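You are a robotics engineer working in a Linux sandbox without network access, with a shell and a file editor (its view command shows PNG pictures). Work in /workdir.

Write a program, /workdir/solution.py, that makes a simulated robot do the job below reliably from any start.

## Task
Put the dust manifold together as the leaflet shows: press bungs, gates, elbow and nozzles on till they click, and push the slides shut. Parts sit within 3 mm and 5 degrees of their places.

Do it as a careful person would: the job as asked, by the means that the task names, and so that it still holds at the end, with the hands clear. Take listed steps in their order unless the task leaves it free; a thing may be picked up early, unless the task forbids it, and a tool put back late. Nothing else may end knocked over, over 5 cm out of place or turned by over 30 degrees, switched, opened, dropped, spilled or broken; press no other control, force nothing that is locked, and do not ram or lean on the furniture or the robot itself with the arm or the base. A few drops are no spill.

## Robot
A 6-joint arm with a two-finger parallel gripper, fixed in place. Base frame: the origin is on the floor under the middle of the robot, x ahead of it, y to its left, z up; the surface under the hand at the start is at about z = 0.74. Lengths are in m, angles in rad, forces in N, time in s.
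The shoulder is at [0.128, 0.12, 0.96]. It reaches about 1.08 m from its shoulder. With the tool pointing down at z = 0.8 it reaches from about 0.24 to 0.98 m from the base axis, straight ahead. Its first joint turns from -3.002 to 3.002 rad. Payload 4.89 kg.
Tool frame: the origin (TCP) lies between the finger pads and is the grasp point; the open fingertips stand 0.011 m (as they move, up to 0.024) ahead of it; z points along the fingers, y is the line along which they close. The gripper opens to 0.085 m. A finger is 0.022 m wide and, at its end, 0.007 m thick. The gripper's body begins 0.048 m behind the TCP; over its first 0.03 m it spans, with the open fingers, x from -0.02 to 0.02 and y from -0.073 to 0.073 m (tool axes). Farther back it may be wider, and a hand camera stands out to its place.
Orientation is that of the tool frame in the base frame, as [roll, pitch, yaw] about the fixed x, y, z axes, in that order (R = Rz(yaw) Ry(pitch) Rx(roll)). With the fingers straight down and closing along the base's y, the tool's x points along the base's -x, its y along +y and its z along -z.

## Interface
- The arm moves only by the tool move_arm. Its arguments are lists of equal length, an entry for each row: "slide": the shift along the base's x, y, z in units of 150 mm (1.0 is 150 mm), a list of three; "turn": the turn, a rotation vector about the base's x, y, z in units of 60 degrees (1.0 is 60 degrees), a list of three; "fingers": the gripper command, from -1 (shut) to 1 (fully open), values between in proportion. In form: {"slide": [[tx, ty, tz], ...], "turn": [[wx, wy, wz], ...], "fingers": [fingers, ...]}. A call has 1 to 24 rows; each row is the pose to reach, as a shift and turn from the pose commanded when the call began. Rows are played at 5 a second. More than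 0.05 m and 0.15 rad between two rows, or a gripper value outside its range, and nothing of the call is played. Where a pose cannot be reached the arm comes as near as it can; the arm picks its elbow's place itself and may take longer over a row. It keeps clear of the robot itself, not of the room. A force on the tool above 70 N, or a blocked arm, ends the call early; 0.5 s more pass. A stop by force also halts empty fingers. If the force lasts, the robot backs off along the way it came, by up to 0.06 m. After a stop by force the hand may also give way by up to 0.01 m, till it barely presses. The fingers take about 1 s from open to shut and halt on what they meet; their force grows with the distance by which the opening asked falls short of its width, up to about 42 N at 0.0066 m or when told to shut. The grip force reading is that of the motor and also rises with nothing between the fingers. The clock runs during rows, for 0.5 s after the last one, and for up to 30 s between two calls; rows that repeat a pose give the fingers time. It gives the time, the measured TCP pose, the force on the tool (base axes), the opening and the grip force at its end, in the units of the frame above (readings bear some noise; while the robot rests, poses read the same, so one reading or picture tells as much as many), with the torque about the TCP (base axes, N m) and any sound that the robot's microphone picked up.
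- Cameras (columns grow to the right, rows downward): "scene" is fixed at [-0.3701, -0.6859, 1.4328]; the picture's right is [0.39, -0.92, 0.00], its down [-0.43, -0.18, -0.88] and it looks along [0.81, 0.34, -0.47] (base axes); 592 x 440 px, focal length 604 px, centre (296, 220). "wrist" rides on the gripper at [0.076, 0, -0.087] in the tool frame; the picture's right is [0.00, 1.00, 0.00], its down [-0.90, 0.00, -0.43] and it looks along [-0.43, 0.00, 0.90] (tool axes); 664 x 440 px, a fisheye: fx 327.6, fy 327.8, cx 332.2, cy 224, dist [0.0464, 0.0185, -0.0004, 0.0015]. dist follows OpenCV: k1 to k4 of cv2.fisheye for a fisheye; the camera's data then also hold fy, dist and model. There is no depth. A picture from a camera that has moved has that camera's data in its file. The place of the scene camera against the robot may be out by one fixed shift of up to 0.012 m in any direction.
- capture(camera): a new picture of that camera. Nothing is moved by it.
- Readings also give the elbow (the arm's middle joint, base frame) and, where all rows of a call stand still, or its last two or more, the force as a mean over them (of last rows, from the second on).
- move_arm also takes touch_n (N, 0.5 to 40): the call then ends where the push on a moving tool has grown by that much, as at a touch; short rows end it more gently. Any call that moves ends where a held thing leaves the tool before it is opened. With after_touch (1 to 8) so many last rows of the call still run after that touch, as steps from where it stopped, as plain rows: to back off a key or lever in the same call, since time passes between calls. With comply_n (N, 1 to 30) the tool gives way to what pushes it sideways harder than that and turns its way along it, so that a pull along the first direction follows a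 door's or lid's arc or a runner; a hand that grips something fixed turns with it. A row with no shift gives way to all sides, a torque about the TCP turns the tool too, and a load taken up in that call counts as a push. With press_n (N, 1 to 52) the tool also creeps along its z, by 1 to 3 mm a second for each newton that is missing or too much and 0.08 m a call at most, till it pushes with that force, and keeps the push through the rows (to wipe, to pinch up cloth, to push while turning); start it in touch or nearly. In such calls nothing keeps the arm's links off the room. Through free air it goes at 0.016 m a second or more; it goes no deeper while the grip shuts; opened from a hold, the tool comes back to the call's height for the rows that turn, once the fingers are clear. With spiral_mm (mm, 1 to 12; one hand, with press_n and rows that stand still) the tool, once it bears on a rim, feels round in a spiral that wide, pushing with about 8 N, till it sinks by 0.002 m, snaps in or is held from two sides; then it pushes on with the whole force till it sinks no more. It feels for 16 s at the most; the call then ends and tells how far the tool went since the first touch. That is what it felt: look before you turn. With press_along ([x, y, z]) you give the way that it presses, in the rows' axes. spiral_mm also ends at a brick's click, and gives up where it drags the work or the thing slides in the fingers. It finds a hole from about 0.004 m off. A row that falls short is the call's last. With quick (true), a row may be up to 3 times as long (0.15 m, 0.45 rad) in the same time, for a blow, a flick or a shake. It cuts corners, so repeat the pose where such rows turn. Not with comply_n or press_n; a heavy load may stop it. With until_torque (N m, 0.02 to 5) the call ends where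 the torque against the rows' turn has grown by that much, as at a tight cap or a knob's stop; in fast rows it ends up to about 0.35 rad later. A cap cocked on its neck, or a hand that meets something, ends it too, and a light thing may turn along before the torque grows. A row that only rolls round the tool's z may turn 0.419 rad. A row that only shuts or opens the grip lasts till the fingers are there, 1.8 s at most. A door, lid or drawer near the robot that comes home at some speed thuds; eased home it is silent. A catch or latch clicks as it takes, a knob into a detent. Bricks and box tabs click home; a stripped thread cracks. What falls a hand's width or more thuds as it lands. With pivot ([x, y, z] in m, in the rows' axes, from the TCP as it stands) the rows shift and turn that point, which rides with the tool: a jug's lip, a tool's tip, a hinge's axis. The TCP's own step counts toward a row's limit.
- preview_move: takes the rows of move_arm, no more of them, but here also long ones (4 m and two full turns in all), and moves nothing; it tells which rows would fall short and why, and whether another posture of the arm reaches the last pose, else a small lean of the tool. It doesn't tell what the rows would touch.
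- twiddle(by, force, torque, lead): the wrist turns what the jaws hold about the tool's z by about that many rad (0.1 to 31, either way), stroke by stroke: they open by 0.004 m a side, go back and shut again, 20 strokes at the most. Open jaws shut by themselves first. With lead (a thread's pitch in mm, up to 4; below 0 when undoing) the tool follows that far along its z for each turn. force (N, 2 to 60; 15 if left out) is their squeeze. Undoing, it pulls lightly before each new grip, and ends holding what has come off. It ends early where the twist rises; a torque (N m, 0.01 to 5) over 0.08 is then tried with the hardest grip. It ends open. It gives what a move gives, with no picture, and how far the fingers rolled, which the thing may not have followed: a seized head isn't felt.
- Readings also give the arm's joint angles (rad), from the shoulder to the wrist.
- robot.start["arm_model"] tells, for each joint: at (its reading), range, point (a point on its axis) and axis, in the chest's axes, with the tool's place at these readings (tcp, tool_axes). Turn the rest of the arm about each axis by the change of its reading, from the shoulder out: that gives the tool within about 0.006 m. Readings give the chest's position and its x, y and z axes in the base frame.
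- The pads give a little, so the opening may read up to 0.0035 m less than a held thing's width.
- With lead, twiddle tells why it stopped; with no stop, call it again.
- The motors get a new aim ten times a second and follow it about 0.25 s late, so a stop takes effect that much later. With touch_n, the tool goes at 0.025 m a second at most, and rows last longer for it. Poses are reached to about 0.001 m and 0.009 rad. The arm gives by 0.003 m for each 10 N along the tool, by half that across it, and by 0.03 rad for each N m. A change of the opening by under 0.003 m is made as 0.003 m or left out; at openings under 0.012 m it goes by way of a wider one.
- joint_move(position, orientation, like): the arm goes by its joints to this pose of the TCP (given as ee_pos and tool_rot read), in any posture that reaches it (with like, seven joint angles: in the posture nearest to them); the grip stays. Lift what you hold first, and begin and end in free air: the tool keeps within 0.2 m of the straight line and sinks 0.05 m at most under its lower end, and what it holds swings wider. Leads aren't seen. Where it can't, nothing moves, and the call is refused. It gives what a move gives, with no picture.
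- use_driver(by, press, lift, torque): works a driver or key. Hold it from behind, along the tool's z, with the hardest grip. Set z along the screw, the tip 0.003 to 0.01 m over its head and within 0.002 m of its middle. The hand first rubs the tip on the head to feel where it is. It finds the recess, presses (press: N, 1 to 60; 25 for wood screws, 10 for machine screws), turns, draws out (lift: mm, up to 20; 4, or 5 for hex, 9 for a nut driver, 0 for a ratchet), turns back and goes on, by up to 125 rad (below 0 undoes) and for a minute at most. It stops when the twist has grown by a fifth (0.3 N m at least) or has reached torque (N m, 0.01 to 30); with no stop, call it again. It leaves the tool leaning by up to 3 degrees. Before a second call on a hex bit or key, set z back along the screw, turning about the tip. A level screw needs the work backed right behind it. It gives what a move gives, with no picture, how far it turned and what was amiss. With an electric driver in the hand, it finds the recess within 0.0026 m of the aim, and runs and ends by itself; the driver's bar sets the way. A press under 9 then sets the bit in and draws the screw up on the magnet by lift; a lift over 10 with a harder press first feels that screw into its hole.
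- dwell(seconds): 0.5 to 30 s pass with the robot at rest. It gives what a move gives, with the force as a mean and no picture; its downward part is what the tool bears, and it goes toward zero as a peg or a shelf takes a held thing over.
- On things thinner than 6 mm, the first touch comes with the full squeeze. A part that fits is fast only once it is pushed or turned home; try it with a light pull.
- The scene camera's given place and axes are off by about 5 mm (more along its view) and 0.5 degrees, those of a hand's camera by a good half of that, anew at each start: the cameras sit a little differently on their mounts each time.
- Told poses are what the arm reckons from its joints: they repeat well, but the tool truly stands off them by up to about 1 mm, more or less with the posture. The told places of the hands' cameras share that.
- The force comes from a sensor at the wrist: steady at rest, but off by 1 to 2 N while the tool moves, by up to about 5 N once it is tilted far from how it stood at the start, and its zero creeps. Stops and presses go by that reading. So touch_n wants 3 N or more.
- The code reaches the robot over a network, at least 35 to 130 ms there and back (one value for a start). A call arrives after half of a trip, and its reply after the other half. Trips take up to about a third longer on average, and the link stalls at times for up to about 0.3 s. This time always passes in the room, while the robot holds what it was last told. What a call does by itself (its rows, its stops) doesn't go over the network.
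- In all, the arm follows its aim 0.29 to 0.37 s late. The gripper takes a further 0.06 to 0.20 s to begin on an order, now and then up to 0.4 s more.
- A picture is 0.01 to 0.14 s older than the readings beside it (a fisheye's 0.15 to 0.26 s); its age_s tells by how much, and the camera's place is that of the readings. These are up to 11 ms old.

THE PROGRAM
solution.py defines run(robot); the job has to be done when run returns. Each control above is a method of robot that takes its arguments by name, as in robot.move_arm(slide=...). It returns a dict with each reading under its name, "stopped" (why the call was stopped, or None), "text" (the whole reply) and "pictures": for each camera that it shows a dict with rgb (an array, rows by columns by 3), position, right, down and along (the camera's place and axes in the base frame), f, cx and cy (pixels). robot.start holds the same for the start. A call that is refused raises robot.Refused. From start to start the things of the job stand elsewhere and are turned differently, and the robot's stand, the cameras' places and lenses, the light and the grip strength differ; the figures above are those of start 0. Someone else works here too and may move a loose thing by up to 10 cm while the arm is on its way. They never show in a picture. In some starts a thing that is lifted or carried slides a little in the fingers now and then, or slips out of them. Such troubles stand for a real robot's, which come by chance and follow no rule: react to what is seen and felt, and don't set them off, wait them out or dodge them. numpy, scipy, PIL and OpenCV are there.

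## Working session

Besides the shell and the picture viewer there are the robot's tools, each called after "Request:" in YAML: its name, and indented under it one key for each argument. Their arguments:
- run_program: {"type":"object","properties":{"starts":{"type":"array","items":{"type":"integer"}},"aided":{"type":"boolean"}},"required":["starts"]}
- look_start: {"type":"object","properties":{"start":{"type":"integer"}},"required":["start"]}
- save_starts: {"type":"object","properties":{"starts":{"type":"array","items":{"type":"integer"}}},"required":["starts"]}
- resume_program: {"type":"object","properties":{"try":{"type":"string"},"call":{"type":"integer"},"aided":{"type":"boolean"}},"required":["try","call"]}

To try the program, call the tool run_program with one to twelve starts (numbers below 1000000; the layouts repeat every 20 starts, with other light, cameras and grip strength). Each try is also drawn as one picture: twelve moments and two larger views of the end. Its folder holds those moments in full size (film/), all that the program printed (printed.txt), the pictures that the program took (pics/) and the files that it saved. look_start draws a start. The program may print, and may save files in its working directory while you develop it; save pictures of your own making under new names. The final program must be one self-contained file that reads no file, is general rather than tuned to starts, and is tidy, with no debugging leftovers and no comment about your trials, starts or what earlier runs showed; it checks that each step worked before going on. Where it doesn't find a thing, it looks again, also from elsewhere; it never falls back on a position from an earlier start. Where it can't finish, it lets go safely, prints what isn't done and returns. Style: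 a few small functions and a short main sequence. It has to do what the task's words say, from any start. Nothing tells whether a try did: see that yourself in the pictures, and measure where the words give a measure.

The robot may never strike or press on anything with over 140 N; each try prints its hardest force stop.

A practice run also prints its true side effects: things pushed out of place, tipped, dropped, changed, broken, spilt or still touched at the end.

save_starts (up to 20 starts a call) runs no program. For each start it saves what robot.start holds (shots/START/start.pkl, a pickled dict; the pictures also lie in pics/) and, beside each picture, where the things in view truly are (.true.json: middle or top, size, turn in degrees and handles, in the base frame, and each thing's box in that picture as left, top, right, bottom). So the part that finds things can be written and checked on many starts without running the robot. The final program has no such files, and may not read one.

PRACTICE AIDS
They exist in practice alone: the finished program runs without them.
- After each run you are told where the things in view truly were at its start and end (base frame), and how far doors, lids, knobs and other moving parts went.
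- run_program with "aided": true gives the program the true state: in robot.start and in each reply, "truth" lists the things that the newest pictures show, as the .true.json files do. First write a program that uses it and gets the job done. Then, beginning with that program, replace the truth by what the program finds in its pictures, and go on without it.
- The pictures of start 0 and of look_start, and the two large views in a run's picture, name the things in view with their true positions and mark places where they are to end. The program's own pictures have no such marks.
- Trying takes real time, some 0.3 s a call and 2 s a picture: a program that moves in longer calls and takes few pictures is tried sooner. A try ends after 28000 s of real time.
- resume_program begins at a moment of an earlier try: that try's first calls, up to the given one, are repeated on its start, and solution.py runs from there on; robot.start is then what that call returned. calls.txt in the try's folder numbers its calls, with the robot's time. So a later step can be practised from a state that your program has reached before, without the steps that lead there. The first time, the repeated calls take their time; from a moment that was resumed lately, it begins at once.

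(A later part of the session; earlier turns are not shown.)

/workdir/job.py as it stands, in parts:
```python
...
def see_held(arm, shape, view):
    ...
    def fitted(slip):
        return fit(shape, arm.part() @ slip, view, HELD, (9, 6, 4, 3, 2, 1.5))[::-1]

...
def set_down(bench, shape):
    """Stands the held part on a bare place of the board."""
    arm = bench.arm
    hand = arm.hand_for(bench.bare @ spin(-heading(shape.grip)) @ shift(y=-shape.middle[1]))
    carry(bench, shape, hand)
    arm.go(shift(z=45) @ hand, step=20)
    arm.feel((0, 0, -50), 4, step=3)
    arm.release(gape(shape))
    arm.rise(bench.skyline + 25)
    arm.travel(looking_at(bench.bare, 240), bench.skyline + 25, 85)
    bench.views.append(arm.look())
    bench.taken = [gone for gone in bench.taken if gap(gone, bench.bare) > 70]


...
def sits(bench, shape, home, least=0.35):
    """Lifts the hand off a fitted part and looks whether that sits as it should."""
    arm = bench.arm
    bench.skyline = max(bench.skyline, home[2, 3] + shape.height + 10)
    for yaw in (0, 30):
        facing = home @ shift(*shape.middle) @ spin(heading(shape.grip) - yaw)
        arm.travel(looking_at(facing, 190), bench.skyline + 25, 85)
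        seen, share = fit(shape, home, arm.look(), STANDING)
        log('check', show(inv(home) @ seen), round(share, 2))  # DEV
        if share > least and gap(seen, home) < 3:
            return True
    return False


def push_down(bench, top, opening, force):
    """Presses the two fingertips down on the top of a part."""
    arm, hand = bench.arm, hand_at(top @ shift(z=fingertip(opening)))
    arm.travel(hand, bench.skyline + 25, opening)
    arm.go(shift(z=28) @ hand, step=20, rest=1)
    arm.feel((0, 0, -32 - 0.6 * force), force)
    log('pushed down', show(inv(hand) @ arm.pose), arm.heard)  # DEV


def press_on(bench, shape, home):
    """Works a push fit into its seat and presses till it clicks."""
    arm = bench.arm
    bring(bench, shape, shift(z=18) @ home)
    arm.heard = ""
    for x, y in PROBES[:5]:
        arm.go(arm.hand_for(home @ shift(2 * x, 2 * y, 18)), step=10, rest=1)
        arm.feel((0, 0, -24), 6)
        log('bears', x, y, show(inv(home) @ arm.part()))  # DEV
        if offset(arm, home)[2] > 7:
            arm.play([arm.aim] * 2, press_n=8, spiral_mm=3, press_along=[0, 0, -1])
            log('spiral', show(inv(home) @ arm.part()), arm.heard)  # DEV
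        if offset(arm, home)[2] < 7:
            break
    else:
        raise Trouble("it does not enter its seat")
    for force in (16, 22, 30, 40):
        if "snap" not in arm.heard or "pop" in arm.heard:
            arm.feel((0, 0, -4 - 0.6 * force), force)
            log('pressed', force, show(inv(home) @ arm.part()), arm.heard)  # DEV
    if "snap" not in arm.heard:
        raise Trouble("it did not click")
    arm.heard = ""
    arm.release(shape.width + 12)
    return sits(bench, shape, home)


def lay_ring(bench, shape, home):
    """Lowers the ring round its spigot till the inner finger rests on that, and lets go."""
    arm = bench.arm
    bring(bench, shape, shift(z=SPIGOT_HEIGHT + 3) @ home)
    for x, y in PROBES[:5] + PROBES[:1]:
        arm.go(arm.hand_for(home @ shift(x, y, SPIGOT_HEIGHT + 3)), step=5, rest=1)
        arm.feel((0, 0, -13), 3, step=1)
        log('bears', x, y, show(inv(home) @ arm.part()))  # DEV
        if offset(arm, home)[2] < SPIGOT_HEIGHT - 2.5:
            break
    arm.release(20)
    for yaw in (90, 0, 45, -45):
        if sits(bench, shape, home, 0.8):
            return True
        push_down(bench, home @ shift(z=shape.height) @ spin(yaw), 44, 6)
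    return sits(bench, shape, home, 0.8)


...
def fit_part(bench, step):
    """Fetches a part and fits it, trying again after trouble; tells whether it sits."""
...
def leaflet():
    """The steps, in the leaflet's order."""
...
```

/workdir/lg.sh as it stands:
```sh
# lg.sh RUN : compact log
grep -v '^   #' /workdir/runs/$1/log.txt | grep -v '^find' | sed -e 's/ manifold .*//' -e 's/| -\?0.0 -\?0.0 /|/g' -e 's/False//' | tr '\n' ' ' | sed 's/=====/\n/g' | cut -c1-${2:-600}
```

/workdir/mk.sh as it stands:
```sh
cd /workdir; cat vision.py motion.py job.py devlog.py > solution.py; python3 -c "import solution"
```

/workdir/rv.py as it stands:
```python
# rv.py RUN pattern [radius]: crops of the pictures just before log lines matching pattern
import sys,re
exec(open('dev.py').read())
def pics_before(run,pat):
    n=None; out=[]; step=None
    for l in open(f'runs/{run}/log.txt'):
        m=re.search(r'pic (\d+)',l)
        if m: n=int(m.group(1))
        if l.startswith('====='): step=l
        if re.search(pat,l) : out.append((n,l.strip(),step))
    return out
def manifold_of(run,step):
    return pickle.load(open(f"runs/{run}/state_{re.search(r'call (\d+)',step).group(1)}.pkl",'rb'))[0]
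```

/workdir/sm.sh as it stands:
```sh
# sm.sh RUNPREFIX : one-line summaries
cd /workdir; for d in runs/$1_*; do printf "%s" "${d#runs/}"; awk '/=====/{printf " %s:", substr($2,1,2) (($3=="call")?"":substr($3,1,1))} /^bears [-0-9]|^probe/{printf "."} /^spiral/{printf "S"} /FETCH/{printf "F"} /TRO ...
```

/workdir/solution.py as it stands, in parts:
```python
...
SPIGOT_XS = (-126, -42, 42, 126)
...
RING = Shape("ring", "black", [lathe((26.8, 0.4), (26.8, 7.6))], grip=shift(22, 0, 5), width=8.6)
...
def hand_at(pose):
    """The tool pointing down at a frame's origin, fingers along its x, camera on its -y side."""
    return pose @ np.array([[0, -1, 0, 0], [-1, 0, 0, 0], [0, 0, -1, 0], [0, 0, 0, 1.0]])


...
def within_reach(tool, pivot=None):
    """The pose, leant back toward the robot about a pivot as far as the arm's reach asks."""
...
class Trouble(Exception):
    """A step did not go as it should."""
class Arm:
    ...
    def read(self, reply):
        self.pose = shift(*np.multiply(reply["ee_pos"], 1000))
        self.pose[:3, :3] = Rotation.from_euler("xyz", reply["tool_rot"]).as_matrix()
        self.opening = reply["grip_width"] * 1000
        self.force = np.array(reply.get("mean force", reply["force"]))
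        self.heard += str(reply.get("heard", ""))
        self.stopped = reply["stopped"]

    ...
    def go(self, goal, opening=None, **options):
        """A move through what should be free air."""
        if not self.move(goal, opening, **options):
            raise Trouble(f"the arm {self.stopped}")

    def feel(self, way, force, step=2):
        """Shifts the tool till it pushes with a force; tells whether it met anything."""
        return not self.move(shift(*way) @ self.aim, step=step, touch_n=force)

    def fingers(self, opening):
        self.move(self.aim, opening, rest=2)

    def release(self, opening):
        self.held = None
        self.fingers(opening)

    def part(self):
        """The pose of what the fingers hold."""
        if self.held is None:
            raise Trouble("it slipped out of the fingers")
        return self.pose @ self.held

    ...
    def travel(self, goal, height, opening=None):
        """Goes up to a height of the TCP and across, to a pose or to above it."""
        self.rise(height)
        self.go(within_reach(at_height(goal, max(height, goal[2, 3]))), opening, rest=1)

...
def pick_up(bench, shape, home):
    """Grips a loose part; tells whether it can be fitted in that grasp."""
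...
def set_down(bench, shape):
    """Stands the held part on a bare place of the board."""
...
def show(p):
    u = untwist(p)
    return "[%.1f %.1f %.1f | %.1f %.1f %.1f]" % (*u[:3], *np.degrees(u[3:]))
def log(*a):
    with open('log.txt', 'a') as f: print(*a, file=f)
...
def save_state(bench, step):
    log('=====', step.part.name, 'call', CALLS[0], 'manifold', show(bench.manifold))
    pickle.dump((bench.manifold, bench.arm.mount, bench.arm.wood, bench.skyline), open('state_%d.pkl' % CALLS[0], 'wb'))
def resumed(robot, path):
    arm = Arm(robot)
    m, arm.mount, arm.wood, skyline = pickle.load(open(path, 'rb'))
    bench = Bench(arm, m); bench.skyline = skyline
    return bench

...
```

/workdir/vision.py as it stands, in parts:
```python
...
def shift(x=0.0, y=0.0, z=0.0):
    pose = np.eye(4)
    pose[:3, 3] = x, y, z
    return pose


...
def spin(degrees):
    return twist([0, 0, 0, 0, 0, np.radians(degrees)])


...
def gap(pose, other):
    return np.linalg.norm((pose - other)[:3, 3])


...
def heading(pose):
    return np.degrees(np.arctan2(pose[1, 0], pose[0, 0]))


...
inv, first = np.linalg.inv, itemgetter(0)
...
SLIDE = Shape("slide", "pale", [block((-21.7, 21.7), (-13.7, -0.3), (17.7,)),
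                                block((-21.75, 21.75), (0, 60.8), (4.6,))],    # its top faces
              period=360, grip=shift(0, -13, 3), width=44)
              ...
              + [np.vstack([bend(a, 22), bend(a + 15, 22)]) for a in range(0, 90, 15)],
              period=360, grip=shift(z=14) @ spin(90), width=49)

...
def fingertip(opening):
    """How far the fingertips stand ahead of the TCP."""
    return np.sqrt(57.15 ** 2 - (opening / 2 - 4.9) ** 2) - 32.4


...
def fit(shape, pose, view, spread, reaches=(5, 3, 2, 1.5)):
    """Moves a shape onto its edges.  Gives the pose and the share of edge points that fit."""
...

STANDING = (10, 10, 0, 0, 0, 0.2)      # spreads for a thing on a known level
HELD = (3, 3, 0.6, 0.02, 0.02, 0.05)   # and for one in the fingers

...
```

View /workdir/v/a.png

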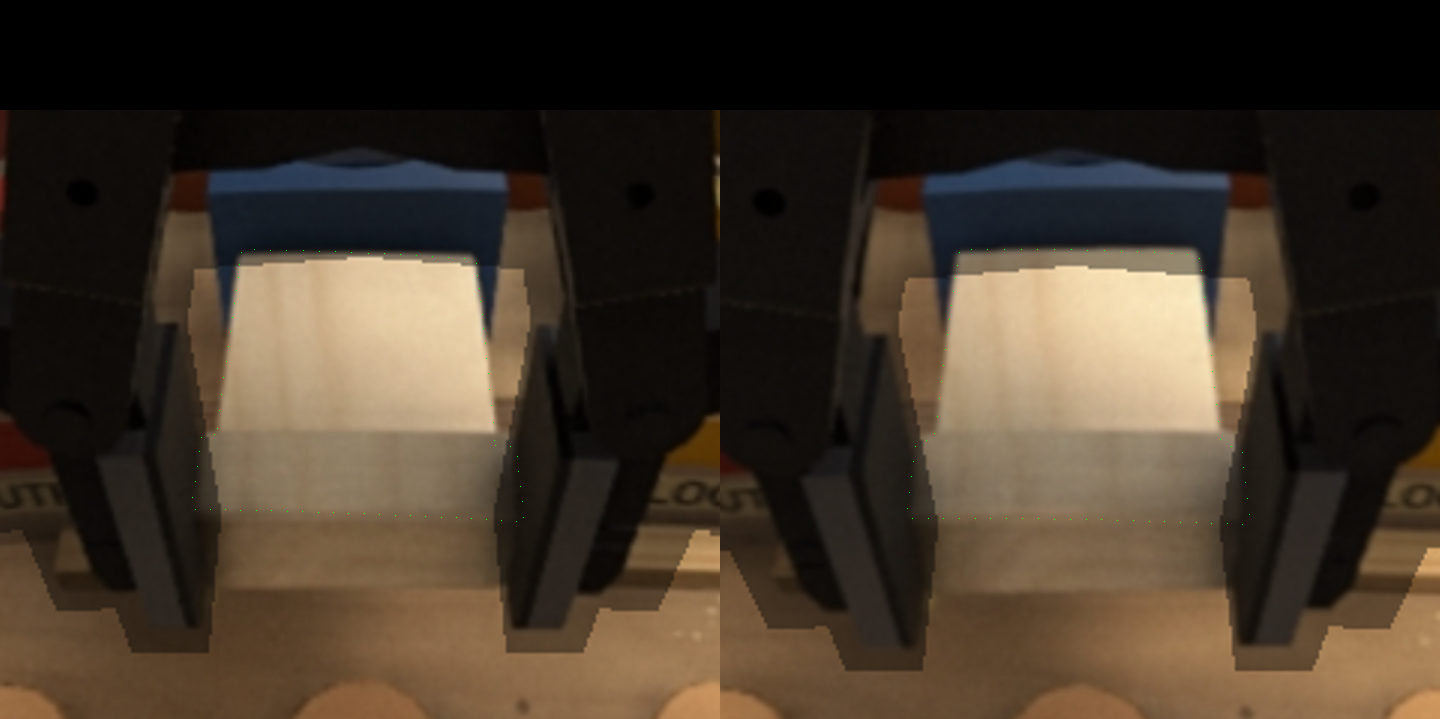

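```bash
cd /workdir; python3 - <<'E'
s=open('job.py').read()
s=s.replace('''        return fit(shape, arm.part() @ slip, view, HELD, (9, 6, 4, 3, 2, 1.5))[::-1]''','''        spread = CLAMPED if shape is SLIDE else HELD
        return fit(shape, arm.part() @ slip, view, spread, (9, 6, 4, 3, 2, 1.5))[::-1]''')
s=s.replace('''    for force in (16, 22, 30, 40):
        if "snap" not in arm.heard or "pop" in arm.heard:
            arm.feel((0, 0, -4 - 0.6 * force), force)
            log('pressed', force, show(inv(home) @ arm.part()), arm.heard)  # DEV
    if "snap" not in arm.heard:
        raise Trouble("it did not click")
    arm.heard = ""
    arm.release(shape.width + 12)
    return sits(bench, shape, home)
''','''    for force in (16, 22, 30):
        if "snap" not in arm.heard or "pop" in arm.heard:
            arm.feel((0, 0, -4 - 0.6 * force), force)
            log('pressed', force, show(inv(home) @ arm.part()), arm.heard)  # DEV
    arm.release(shape.width + 12)
    for force in (30, 40):      # the fingers may have slid along its sides
        if "snap" not in arm.heard:
            top = home @ shift(z=shape.height) @ spin(heading(shape.grip))
            push_down(bench, top, shape.width - 12, force)
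    clicked, arm.heard = "snap" in arm.heard, ""
    return sits(bench, shape, home) and clicked
''')
s=s.replace('''    arm.release(20)
    for yaw in (90, 0, 45, -45):''','''    arm.release(20)
    arm.fingers(40)     # strips it off, should it cling to the inner finger
    for yaw in (90, 0, 45, -45):''')
s=s.replace('''    arm, hand = bench.arm, hand_at(top @ shift(z=fingertip(opening)))
    arm.travel(hand, bench.skyline + 25, opening)
    arm.go(shift(z=28) @ hand, step=20, rest=1)
''','''    arm = bench.arm
    hand = within_reach(hand_at(top @ shift(z=fingertip(opening))), top)
    arm.travel(hand, max(bench.skyline, top[2, 3] + 10) + 25)
    arm.fingers(opening)
    arm.go(shift(z=12) @ hand, step=20, rest=1)
''')
open('job.py','w').write(s)
E
grep -n 'shift(z=12) @ hand' -A3 job.py; python3 - <<'E'
s=open('/workdir/job.py').read()
s=s.replace("arm.go(shift(z=12) @ hand, step=20, rest=1)","arm.go(shift(z=28) @ hand, step=20, rest=1)")
open('/workdir/job.py','w').write(s)
s=open('/workdir/vision.py').read()
s=s.replace('''STANDING = (10, 10, 0, 0, 0, 0.2)      # spreads for a thing on a known level
HELD = (3, 3, 0.6, 0.02, 0.02, 0.05)   # and for one in the fingers''','''STANDING = (10, 10, 0, 0, 0, 0.2)       # spreads for a thing on a known level,
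HELD = (3, 3, 0.6, 0.02, 0.02, 0.05)    # for one in the fingers,
CLAMPED = (3, 3, 0.6, 0.02, 0, 0.01)    # and for one whose flat sides lie on the pads''')
s=s.replace("grip=shift(z=14) @ spin(90), width=49)","grip=shift(z=28) @ spin(90), width=44)")
open('/workdir/vision.py','w').write(s)
E
cat > x1.py <<'E'

def run(robot):
    bench = resumed(robot, '/workdir/runs/021_start21/state_224.pkl'); arm = bench.arm
    step = leaflet()[9]
    save_state(bench, step)
    print(fit_part(bench, step))
E
sh mk.sh; cat x1.py >> solution.py; grep ===== runs/021_start21/log.txt | cut -c1-30 | tr '\n' ' '
```

```text
237:    arm.go(shift(z=12) @ hand, step=20, rest=1)
238-    arm.feel((0, 0, -32 - 0.6 * force), force)
239-    log('pushed down', show(inv(hand) @ arm.pose), arm.heard)  # DEV
240-
===== bung call 15 manifold [6 ===== bung call 44 manifold [6 ===== ring call 67 manifold [6 ===== ring call 88 manifold [6 ===== ring call 109 manifold [ ===== ring call 130 manifold [ ===== red gate call 159 manifo ===== blue gate call 181 manif ===== yellow gate call 202 man ===== elbow call 224 manifold  ===== slide call 284 manifold  ===== slide call 311 manifold  ===== slide call 338 manifold  ===== red nozzle call 365 mani ===== blue nozzle call 387 man ===== yellow nozzle call 409 m 
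```

Request:
resume_program:
  try: "021_start21"
  call: 224

```text
start 21: the program ran to its end; ended at 388 s after 28 calls; force stops 0; side effects: none; picture: runs/023_start21/film.png
truly, at the start (base frame, m): sealing ring middle [0.683, -0.123, 0.763], turned -135.0 degrees; sealing ring middle [0.624, -0.182, 0.763], turned -135.0 degrees; sealing ring middle [0.564, -0.242, 0.763], turned -135.0 degrees; sealing ring middle [0.505, -0.301, 0.763], turned -135.0 degrees; gate slide middle [0.939, -0.084, 0.768], turned -135.0 degrees; gate slide middle [0.865, -0.01, 0.768], turned -135.0 degrees; gate slide middle [0.791, 0.065, 0.768], turned -135.0 degrees; red gate middle [0.817, -0.088, 0.779], turned -135.0 degrees; red hose nozzle middle [0.534, -0.499, 0.789], turned -135.0 degrees; blue gate middle [0.753, -0.025, 0.779], turned -135.0 degrees; blue hose nozzle middle [0.477, -0.442, 0.789], turned -135.0 degrees; yellow gate middle [0.88, -0.152, 0.779], turned -135.0 degrees; yellow hose nozzle middle [0.421, -0.385, 0.789], turned -135.0 degrees; pipe elbow middle [0.458, -0.55, 0.797], turned 135.0 degrees; bung middle [0.389, -0.481, 0.772], turned -135.0 degrees; bung middle [0.336, -0.428, 0.772], turned -135.0 degrees
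truly, at the end (base frame, m): sealing ring middle [0.572, -0.37, 0.813], turned -135.0 degrees; sealing ring middle [0.632, -0.31, 0.813], turned -138.0 degrees; sealing ring middle [0.691, -0.25, 0.813], turned -138.0 degrees; sealing ring middle [0.751, -0.192, 0.813], turned -135.0 degrees; gate slide middle [0.939, -0.084, 0.768], turned -135.0 degrees; gate slide middle [0.865, -0.01, 0.768], turned -135.0 degrees; gate slide middle [0.791, 0.065, 0.768], turned -135.0 degrees; red gate middle [0.75, -0.191, 0.838], turned -135.0 degrees; red hose nozzle middle [0.534, -0.499, 0.789], turned -135.0 degrees; blue gate middle [0.691, -0.251, 0.838], turned -135.0 degrees; blue hose nozzle middle [0.477, -0.442, 0.789], turned -135.0 degrees; yellow gate middle [0.632, -0.31, 0.838], turned -135.0 degrees; yellow hose nozzle middle [0.421, -0.385, 0.789], turned -135.0 degrees; pipe elbow middle [0.567, -0.375, 0.855], turned -135.0 degrees; bung middle [0.702, -0.321, 0.811], turned -135.0 degrees; bung middle [0.761, -0.261, 0.811], turned -135.0 degrees
True
```

```bash
cd /workdir; sh lg.sh 023_start21 1200; echo; grep -o 'w[0-9.]*/0 g[0-9]*' runs/023_start21/log.txt | tr '\n' ' '
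```

```text
 elbow call 0 hover elbow ['[334.5 53.6 -50.0 |-90.1]'] near [334.9 53.7 -50.0 |-90.1] 0.95  held [1.6 0.2 -0.4 | -0.2 -0.1 0.3] 0.95 seat [0.7 -0.0 0.0 |0.0] 0.98 held [-0.4 -0.3 -0.1 | 0.2 -0.0 0.0] 0.88 bears 0 0 [-0.2 -0.1 0.7 | 0.1 -0.1 0.1] pressed 16 [-0.2 -0.1 0.7 | 0.1 -0.1 0.1]  pressed 22 [-0.4 -0.6 -0.4 | 0.1 -0.1 0.1] snap check [-0.3 1.2 0.0 |-1.2] 0.95 

w43.9/0 g34 w43.9/0 g34 w43.9/0 g35 w43.9/0 g34 w43.9/0 g34 w43.9/0 g34 w43.9/0 g34 w43.9/0 g34 w43.9/0 g34 w43.9/0 g34 
```

```bash
cd /workdir; python3 - <<'E'
import glob,re
for f in sorted(glob.glob('runs/019_*/log.txt')+glob.glob('runs/021_*/log.txt')):
    k=0
    for l in open(f):
        if l.startswith('====='): st=l[6:l.index('call')]
        if l.startswith('near'): k=0
        if l.startswith('held'):
            k+=1
            v=[float(x) for x in re.findall(r'-?\d+\.\d+',l)]
            if abs(v[1])>2.2 or abs(v[2])>1 or abs(v[0])>2.2 or max(map(abs,v[3:6]))>1.5 or v[6]<0.65: print(f[5:17],st,k,l.strip())
E
cat > x1.py <<'E'

def run(robot):
    bench = resumed(robot, '/workdir/runs/021_start21/state_67.pkl'); arm = bench.arm
    step = leaflet()[2]
    save_state(bench, step)
    for k in range(3):
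        pick_up(bench, RING, bench.manifold @ step.seat_at)
        bench.bare = bench.manifold @ shift((168, 84, 0)[k], -162, -50)
        set_down(bench, RING)
        bench.views = bench.views[-1:]
        bench.taken = [bench.manifold @ shift(x, -96, -46) for x in SPIGOT_XS]
    print(fit_part(bench, step))
E
sh mk.sh; cat x1.py >> solution.py
```

```text
019_start15/ bung  1 held [0.0 1.2 -1.1 | 1.2 -0.1 0.0] 0.72
019_start15/ bung  1 held [-0.5 1.4 -1.8 | 1.3 0.2 -0.0] 0.85
019_start15/ red gate  1 held [0.2 0.3 -3.9 | -0.2 -0.1 -0.1] 0.96
019_start15/ elbow  2 held [-0.3 0.1 -0.6 | 0.1 1.0 -1.7] 0.86
019_start15/ slide  2 held [-0.3 0.8 0.0 | 0.0 2.7 -0.3] 0.82
019_start2/l bung  2 held [0.2 0.7 -1.7 | 0.8 -0.0 0.0] 0.88
019_start2/l red nozzle  1 held [-0.2 0.1 0.0 | 0.2 -1.9 0.0] 0.86
019_start2/l yellow nozzle  1 held [-0.9 0.4 -1.3 | 1.3 -0.2 -0.0] 0.86
019_start4/l bung  1 held [-0.4 0.7 -1.8 | 0.7 0.1 -0.0] 0.75
021_start21/ elbow  1 held [1.2 0.0 0.3 | -0.0 -0.1 1.7] 0.88
021_start22/ slide  2 held [0.7 -2.4 -0.0 | 0.4 0.2 0.1] 0.98
021_start22/ slide  2 held [-0.4 0.3 0.0 | 0.1 3.2 -1.1] 0.81
021_start22/ yellow nozzle  1 held [-0.1 0.9 -0.6 | 1.8 0.1 0.0] 0.86
021_start25/ slide  2 held [0.5 -2.3 -0.2 | 0.2 0.1 -0.3] 0.9
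021_start25/ yellow nozzle  1 held [0.5 0.6 -1.2 | 1.2 -1.4 -0.0] 0.84
021_start28/ blue nozzle  1 held [1.0 -0.3 -0.3 | 0.0 -1.7 -0.0] 0.75
021_start28/ blue nozzle  2 held [-0.6 -0.4 1.3 | -0.5 1.5 -0.0] 0.8
021_start29/ red nozzle  1 held [0.8 0.3 -0.1 | 0.4 -1.9 0.0] 0.77
021_start30/ blue gate  1 held [-0.3 -0.3 -3.4 | 0.1 -0.4 0.0] 0.86
021_start30/ yellow gate  1 held [-0.9 -0.0 -8.6 | -0.0 0.9 -0.0] 0.88
021_start30/ slide  1 held [0.1 -0.1 0.8 | -2.1 -0.4 0.0] 0.96
021_start30/ red nozzle  1 held [0.5 -0.5 -0.1 | 0.1 -2.0 -0.0] 0.83
021_start30/ yellow nozzle  2 held [0.7 -0.4 -0.0 | -0.1 -1.8 0.0] 0.89
021_start31/ blue gate  2 held [-0.3 0.5 -2.9 | 0.6 -0.0 0.1] 0.91
021_start31/ slide  1 held [-1.2 -1.9 0.4 | -3.2 -0.5 -0.5] 0.82
021_start31/ red nozzle  1 held [0.4 -0.3 -0.1 | 0.1 -2.0 0.0] 0.8
021_start31/ yellow nozzle  1 held [-0.1 0.7 -1.3 | 0.7 -1.1 -0.0] 0.89
```

Request:
resume_program:
  try: "021_start21"
  call: 67

```text
start 21: the program ran to its end; ended at 251 s after 88 calls; force stops 0; side effects: none; picture: runs/024_start21/film.png
truly, at the start (base frame, m): sealing ring middle [0.683, -0.123, 0.763], turned -135.0 degrees; sealing ring middle [0.624, -0.182, 0.763], turned -135.0 degrees; sealing ring middle [0.564, -0.242, 0.763], turned -135.0 degrees; sealing ring middle [0.505, -0.301, 0.763], turned -135.0 degrees; gate slide middle [0.939, -0.084, 0.768], turned -135.0 degrees; gate slide middle [0.865, -0.01, 0.768], turned -135.0 degrees; gate slide middle [0.791, 0.065, 0.768], turned -135.0 degrees; red gate middle [0.817, -0.088, 0.779], turned -135.0 degrees; red hose nozzle middle [0.534, -0.499, 0.789], turned -135.0 degrees; blue gate middle [0.753, -0.025, 0.779], turned -135.0 degrees; blue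 hose nozzle middle [0.477, -0.442, 0.789], turned -135.0 degrees; yellow gate middle [0.88, -0.152, 0.779], turned -135.0 degrees; yellow hose nozzle middle [0.421, -0.385, 0.789], turned -135.0 degrees; pipe elbow middle [0.458, -0.55, 0.797], turned 135.0 degrees; bung middle [0.389, -0.481, 0.772], turned -135.0 degrees; bung middle [0.336, -0.428, 0.772], turned -135.0 degrees
truly, at the end (base frame, m): sealing ring middle [0.683, -0.123, 0.763], turned -135.0 degrees; sealing ring middle [0.624, -0.182, 0.763], turned -135.0 degrees; sealing ring middle [0.751, -0.19, 0.813], turned -141.0 degrees; sealing ring middle [0.547, -0.167, 0.763], turned -141.0 degrees; gate slide middle [0.939, -0.084, 0.768], turned -135.0 degrees; gate slide middle [0.865, -0.01, 0.768], turned -135.0 degrees; gate slide middle [0.791, 0.065, 0.768], turned -135.0 degrees; red gate middle [0.817, -0.088, 0.779], turned -135.0 degrees; red hose nozzle middle [0.534, -0.499, 0.789], turned -135.0 degrees; blue gate middle [0.753, -0.025, 0.779], turned -135.0 degrees; blue hose nozzle middle [0.477, -0.442, 0.789], turned -135.0 degrees; yellow gate middle [0.88, -0.152, 0.779], turned -135.0 degrees; yellow hose nozzle middle [0.421, -0.385, 0.789], turned -135.0 degrees; pipe elbow middle [0.458, -0.55, 0.797], turned 135.0 degrees; bung middle [0.702, -0.32, 0.811], turned -135.0 degrees; bung middle [0.761, -0.261, 0.811], turned -135.0 degrees
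True
```

```bash
cd /workdir; sh lg.sh 024_start21 1200; echo; grep -B2 -A1 -m9 'w[0-9.]*/7 g' runs/024_start21/log.txt | cut -c1-110 | head -50
```

```text
 ring call 0 hover ring ['[125.0 -96.1 -50.0 |0.0]'] near [124.7 -96.0 -50.0 |0.0] 1.0  hover ring ['[167.2 -161.3 -50.0 |0.0]'] near [167.2 -161.4 -50.0 |0.0] 1.0  hover ring ['[83.8 -161.5 -50.0 |0.0]'] near [83.6 -161.3 -50.0 |0.0] 1.0  hover ring ['[41.1 -95.7 -50.0 |0.0]'] near [40.8 -95.9 -50.0 |0.0] 1.0  held [-0.6 0.9 0.2 | -0.2 0.2 -0.0] 0.85 seat [-0.3 0.6 0.0 |0.0] 0.98 held [-0.2 -0.1 -0.1 | -0.3 0.2 0.0] 0.88 bears 0 0 [-0.3 0.4 17.1 | 0.2 0.2 0.0] check [-0.4 -0.3 0.0 |0.0] 1.0 

   #12 t127 n18 [ 489.9 -316.9  788.2] off [0.1 0.3 0. ] F [ 0.  -0.1  0.4] w19.5/20 g0 s423 {'touch_n': 4}  r
   #13 t129 n3 [ 490.4 -316.4  788.3] off [0.6 0.8 2.1] F [0.6 2.  5.2] w13.3/13 g1 s423    
   #14 t130 n3 [ 490.2 -316.7  788.4] off [0.4 0.5 2.2] F [0.5 1.5 5.4] w8.8/7 g7 s423    
   #15 t132 n5 [ 490.1 -317.   872.8] off [ 0.3  0.2 -0.1] F [-0.1  0.  -0.6] w8.8/7 g7 s445    
   #16 t134 n4 [ 412.6 -300.8  873. ] off [0.1 0.4 0. ] F [ 0.2  0.  -0.1] w8.8/7 g7 s376    
   #17 t135 n2 [ 412.8 -301.   833.9] off [0.3 0.2 0.4] F [-0.4  0.  -0.3] w8.8/7 g8 s363    
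   #18 t139 n17 [ 412.3 -301.3  788.5] off [-0.2 -0.1  0. ] F [ 0.3 -0.3  0.1] w8.8/7 g7 s351 {'touch_n': 4}  
   #19 t141 n3 [ 412.3 -301.3  788.5] off [-0.2 -0.1  0. ] F [ 0.3 -0.4 -0.1] w20.3/20 g0 s351    
--
   #28 t154 n18 [ 413.7 -301.4  783.5] off [ 0.2 -0.2  0. ] F [-0.2 -0.5  0.2] w20.0/20 g0 s351 {'touch_n': 4}
   #29 t155 n3 [ 413.5 -301.2  786.5] off [0. 0. 0.] F [ 0.2 -0.4 -0.6] w13.3/13 g0 s351    
   #30 t157 n3 [ 413.4 -301.2  786.5] off [-0.1  0.   0. ] F [ 0.2 -0.5 -0.6] w9.1/7 g8 s351    
   #31 t159 n5 [ 413.5 -301.2  872.2] off [ 0.   0.  -0.6] F [-0.4  0.3 -0.7] w9.1/7 g8 s377    
   #32 t160 n4 [ 472.1 -241.6  872.9] off [ 0.3  0.1 -0. ] F [ 0.  -0.4 -0.3] w8.8/7 g8 s390    
   #33 t162 n3 [ 472.1 -241.9  831.5] off [ 0.3 -0.2  0. ] F [-0.2 -0.5 -0.2] w8.8/7 g8 s376    
   #34 t166 n17 [ 471.5 -241.8  786.2] off [-0.3 -0.1  0. ] F [ 0.  -0.4  0.5] w9.1/7 g8 s364 {'touch_n': 4}  
```

```bash
cd /workdir; python3 - <<'E'
s=open('job.py').read()
s=s.replace("        if share > least and gap(seen, home) < 3:","        if share > least and gap(seen, home) < 3 and abs(heading(inv(home) @ seen)) < 5:")
open('job.py','w').write(s)
E
sh mk.sh
```

```text
(no output)
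```

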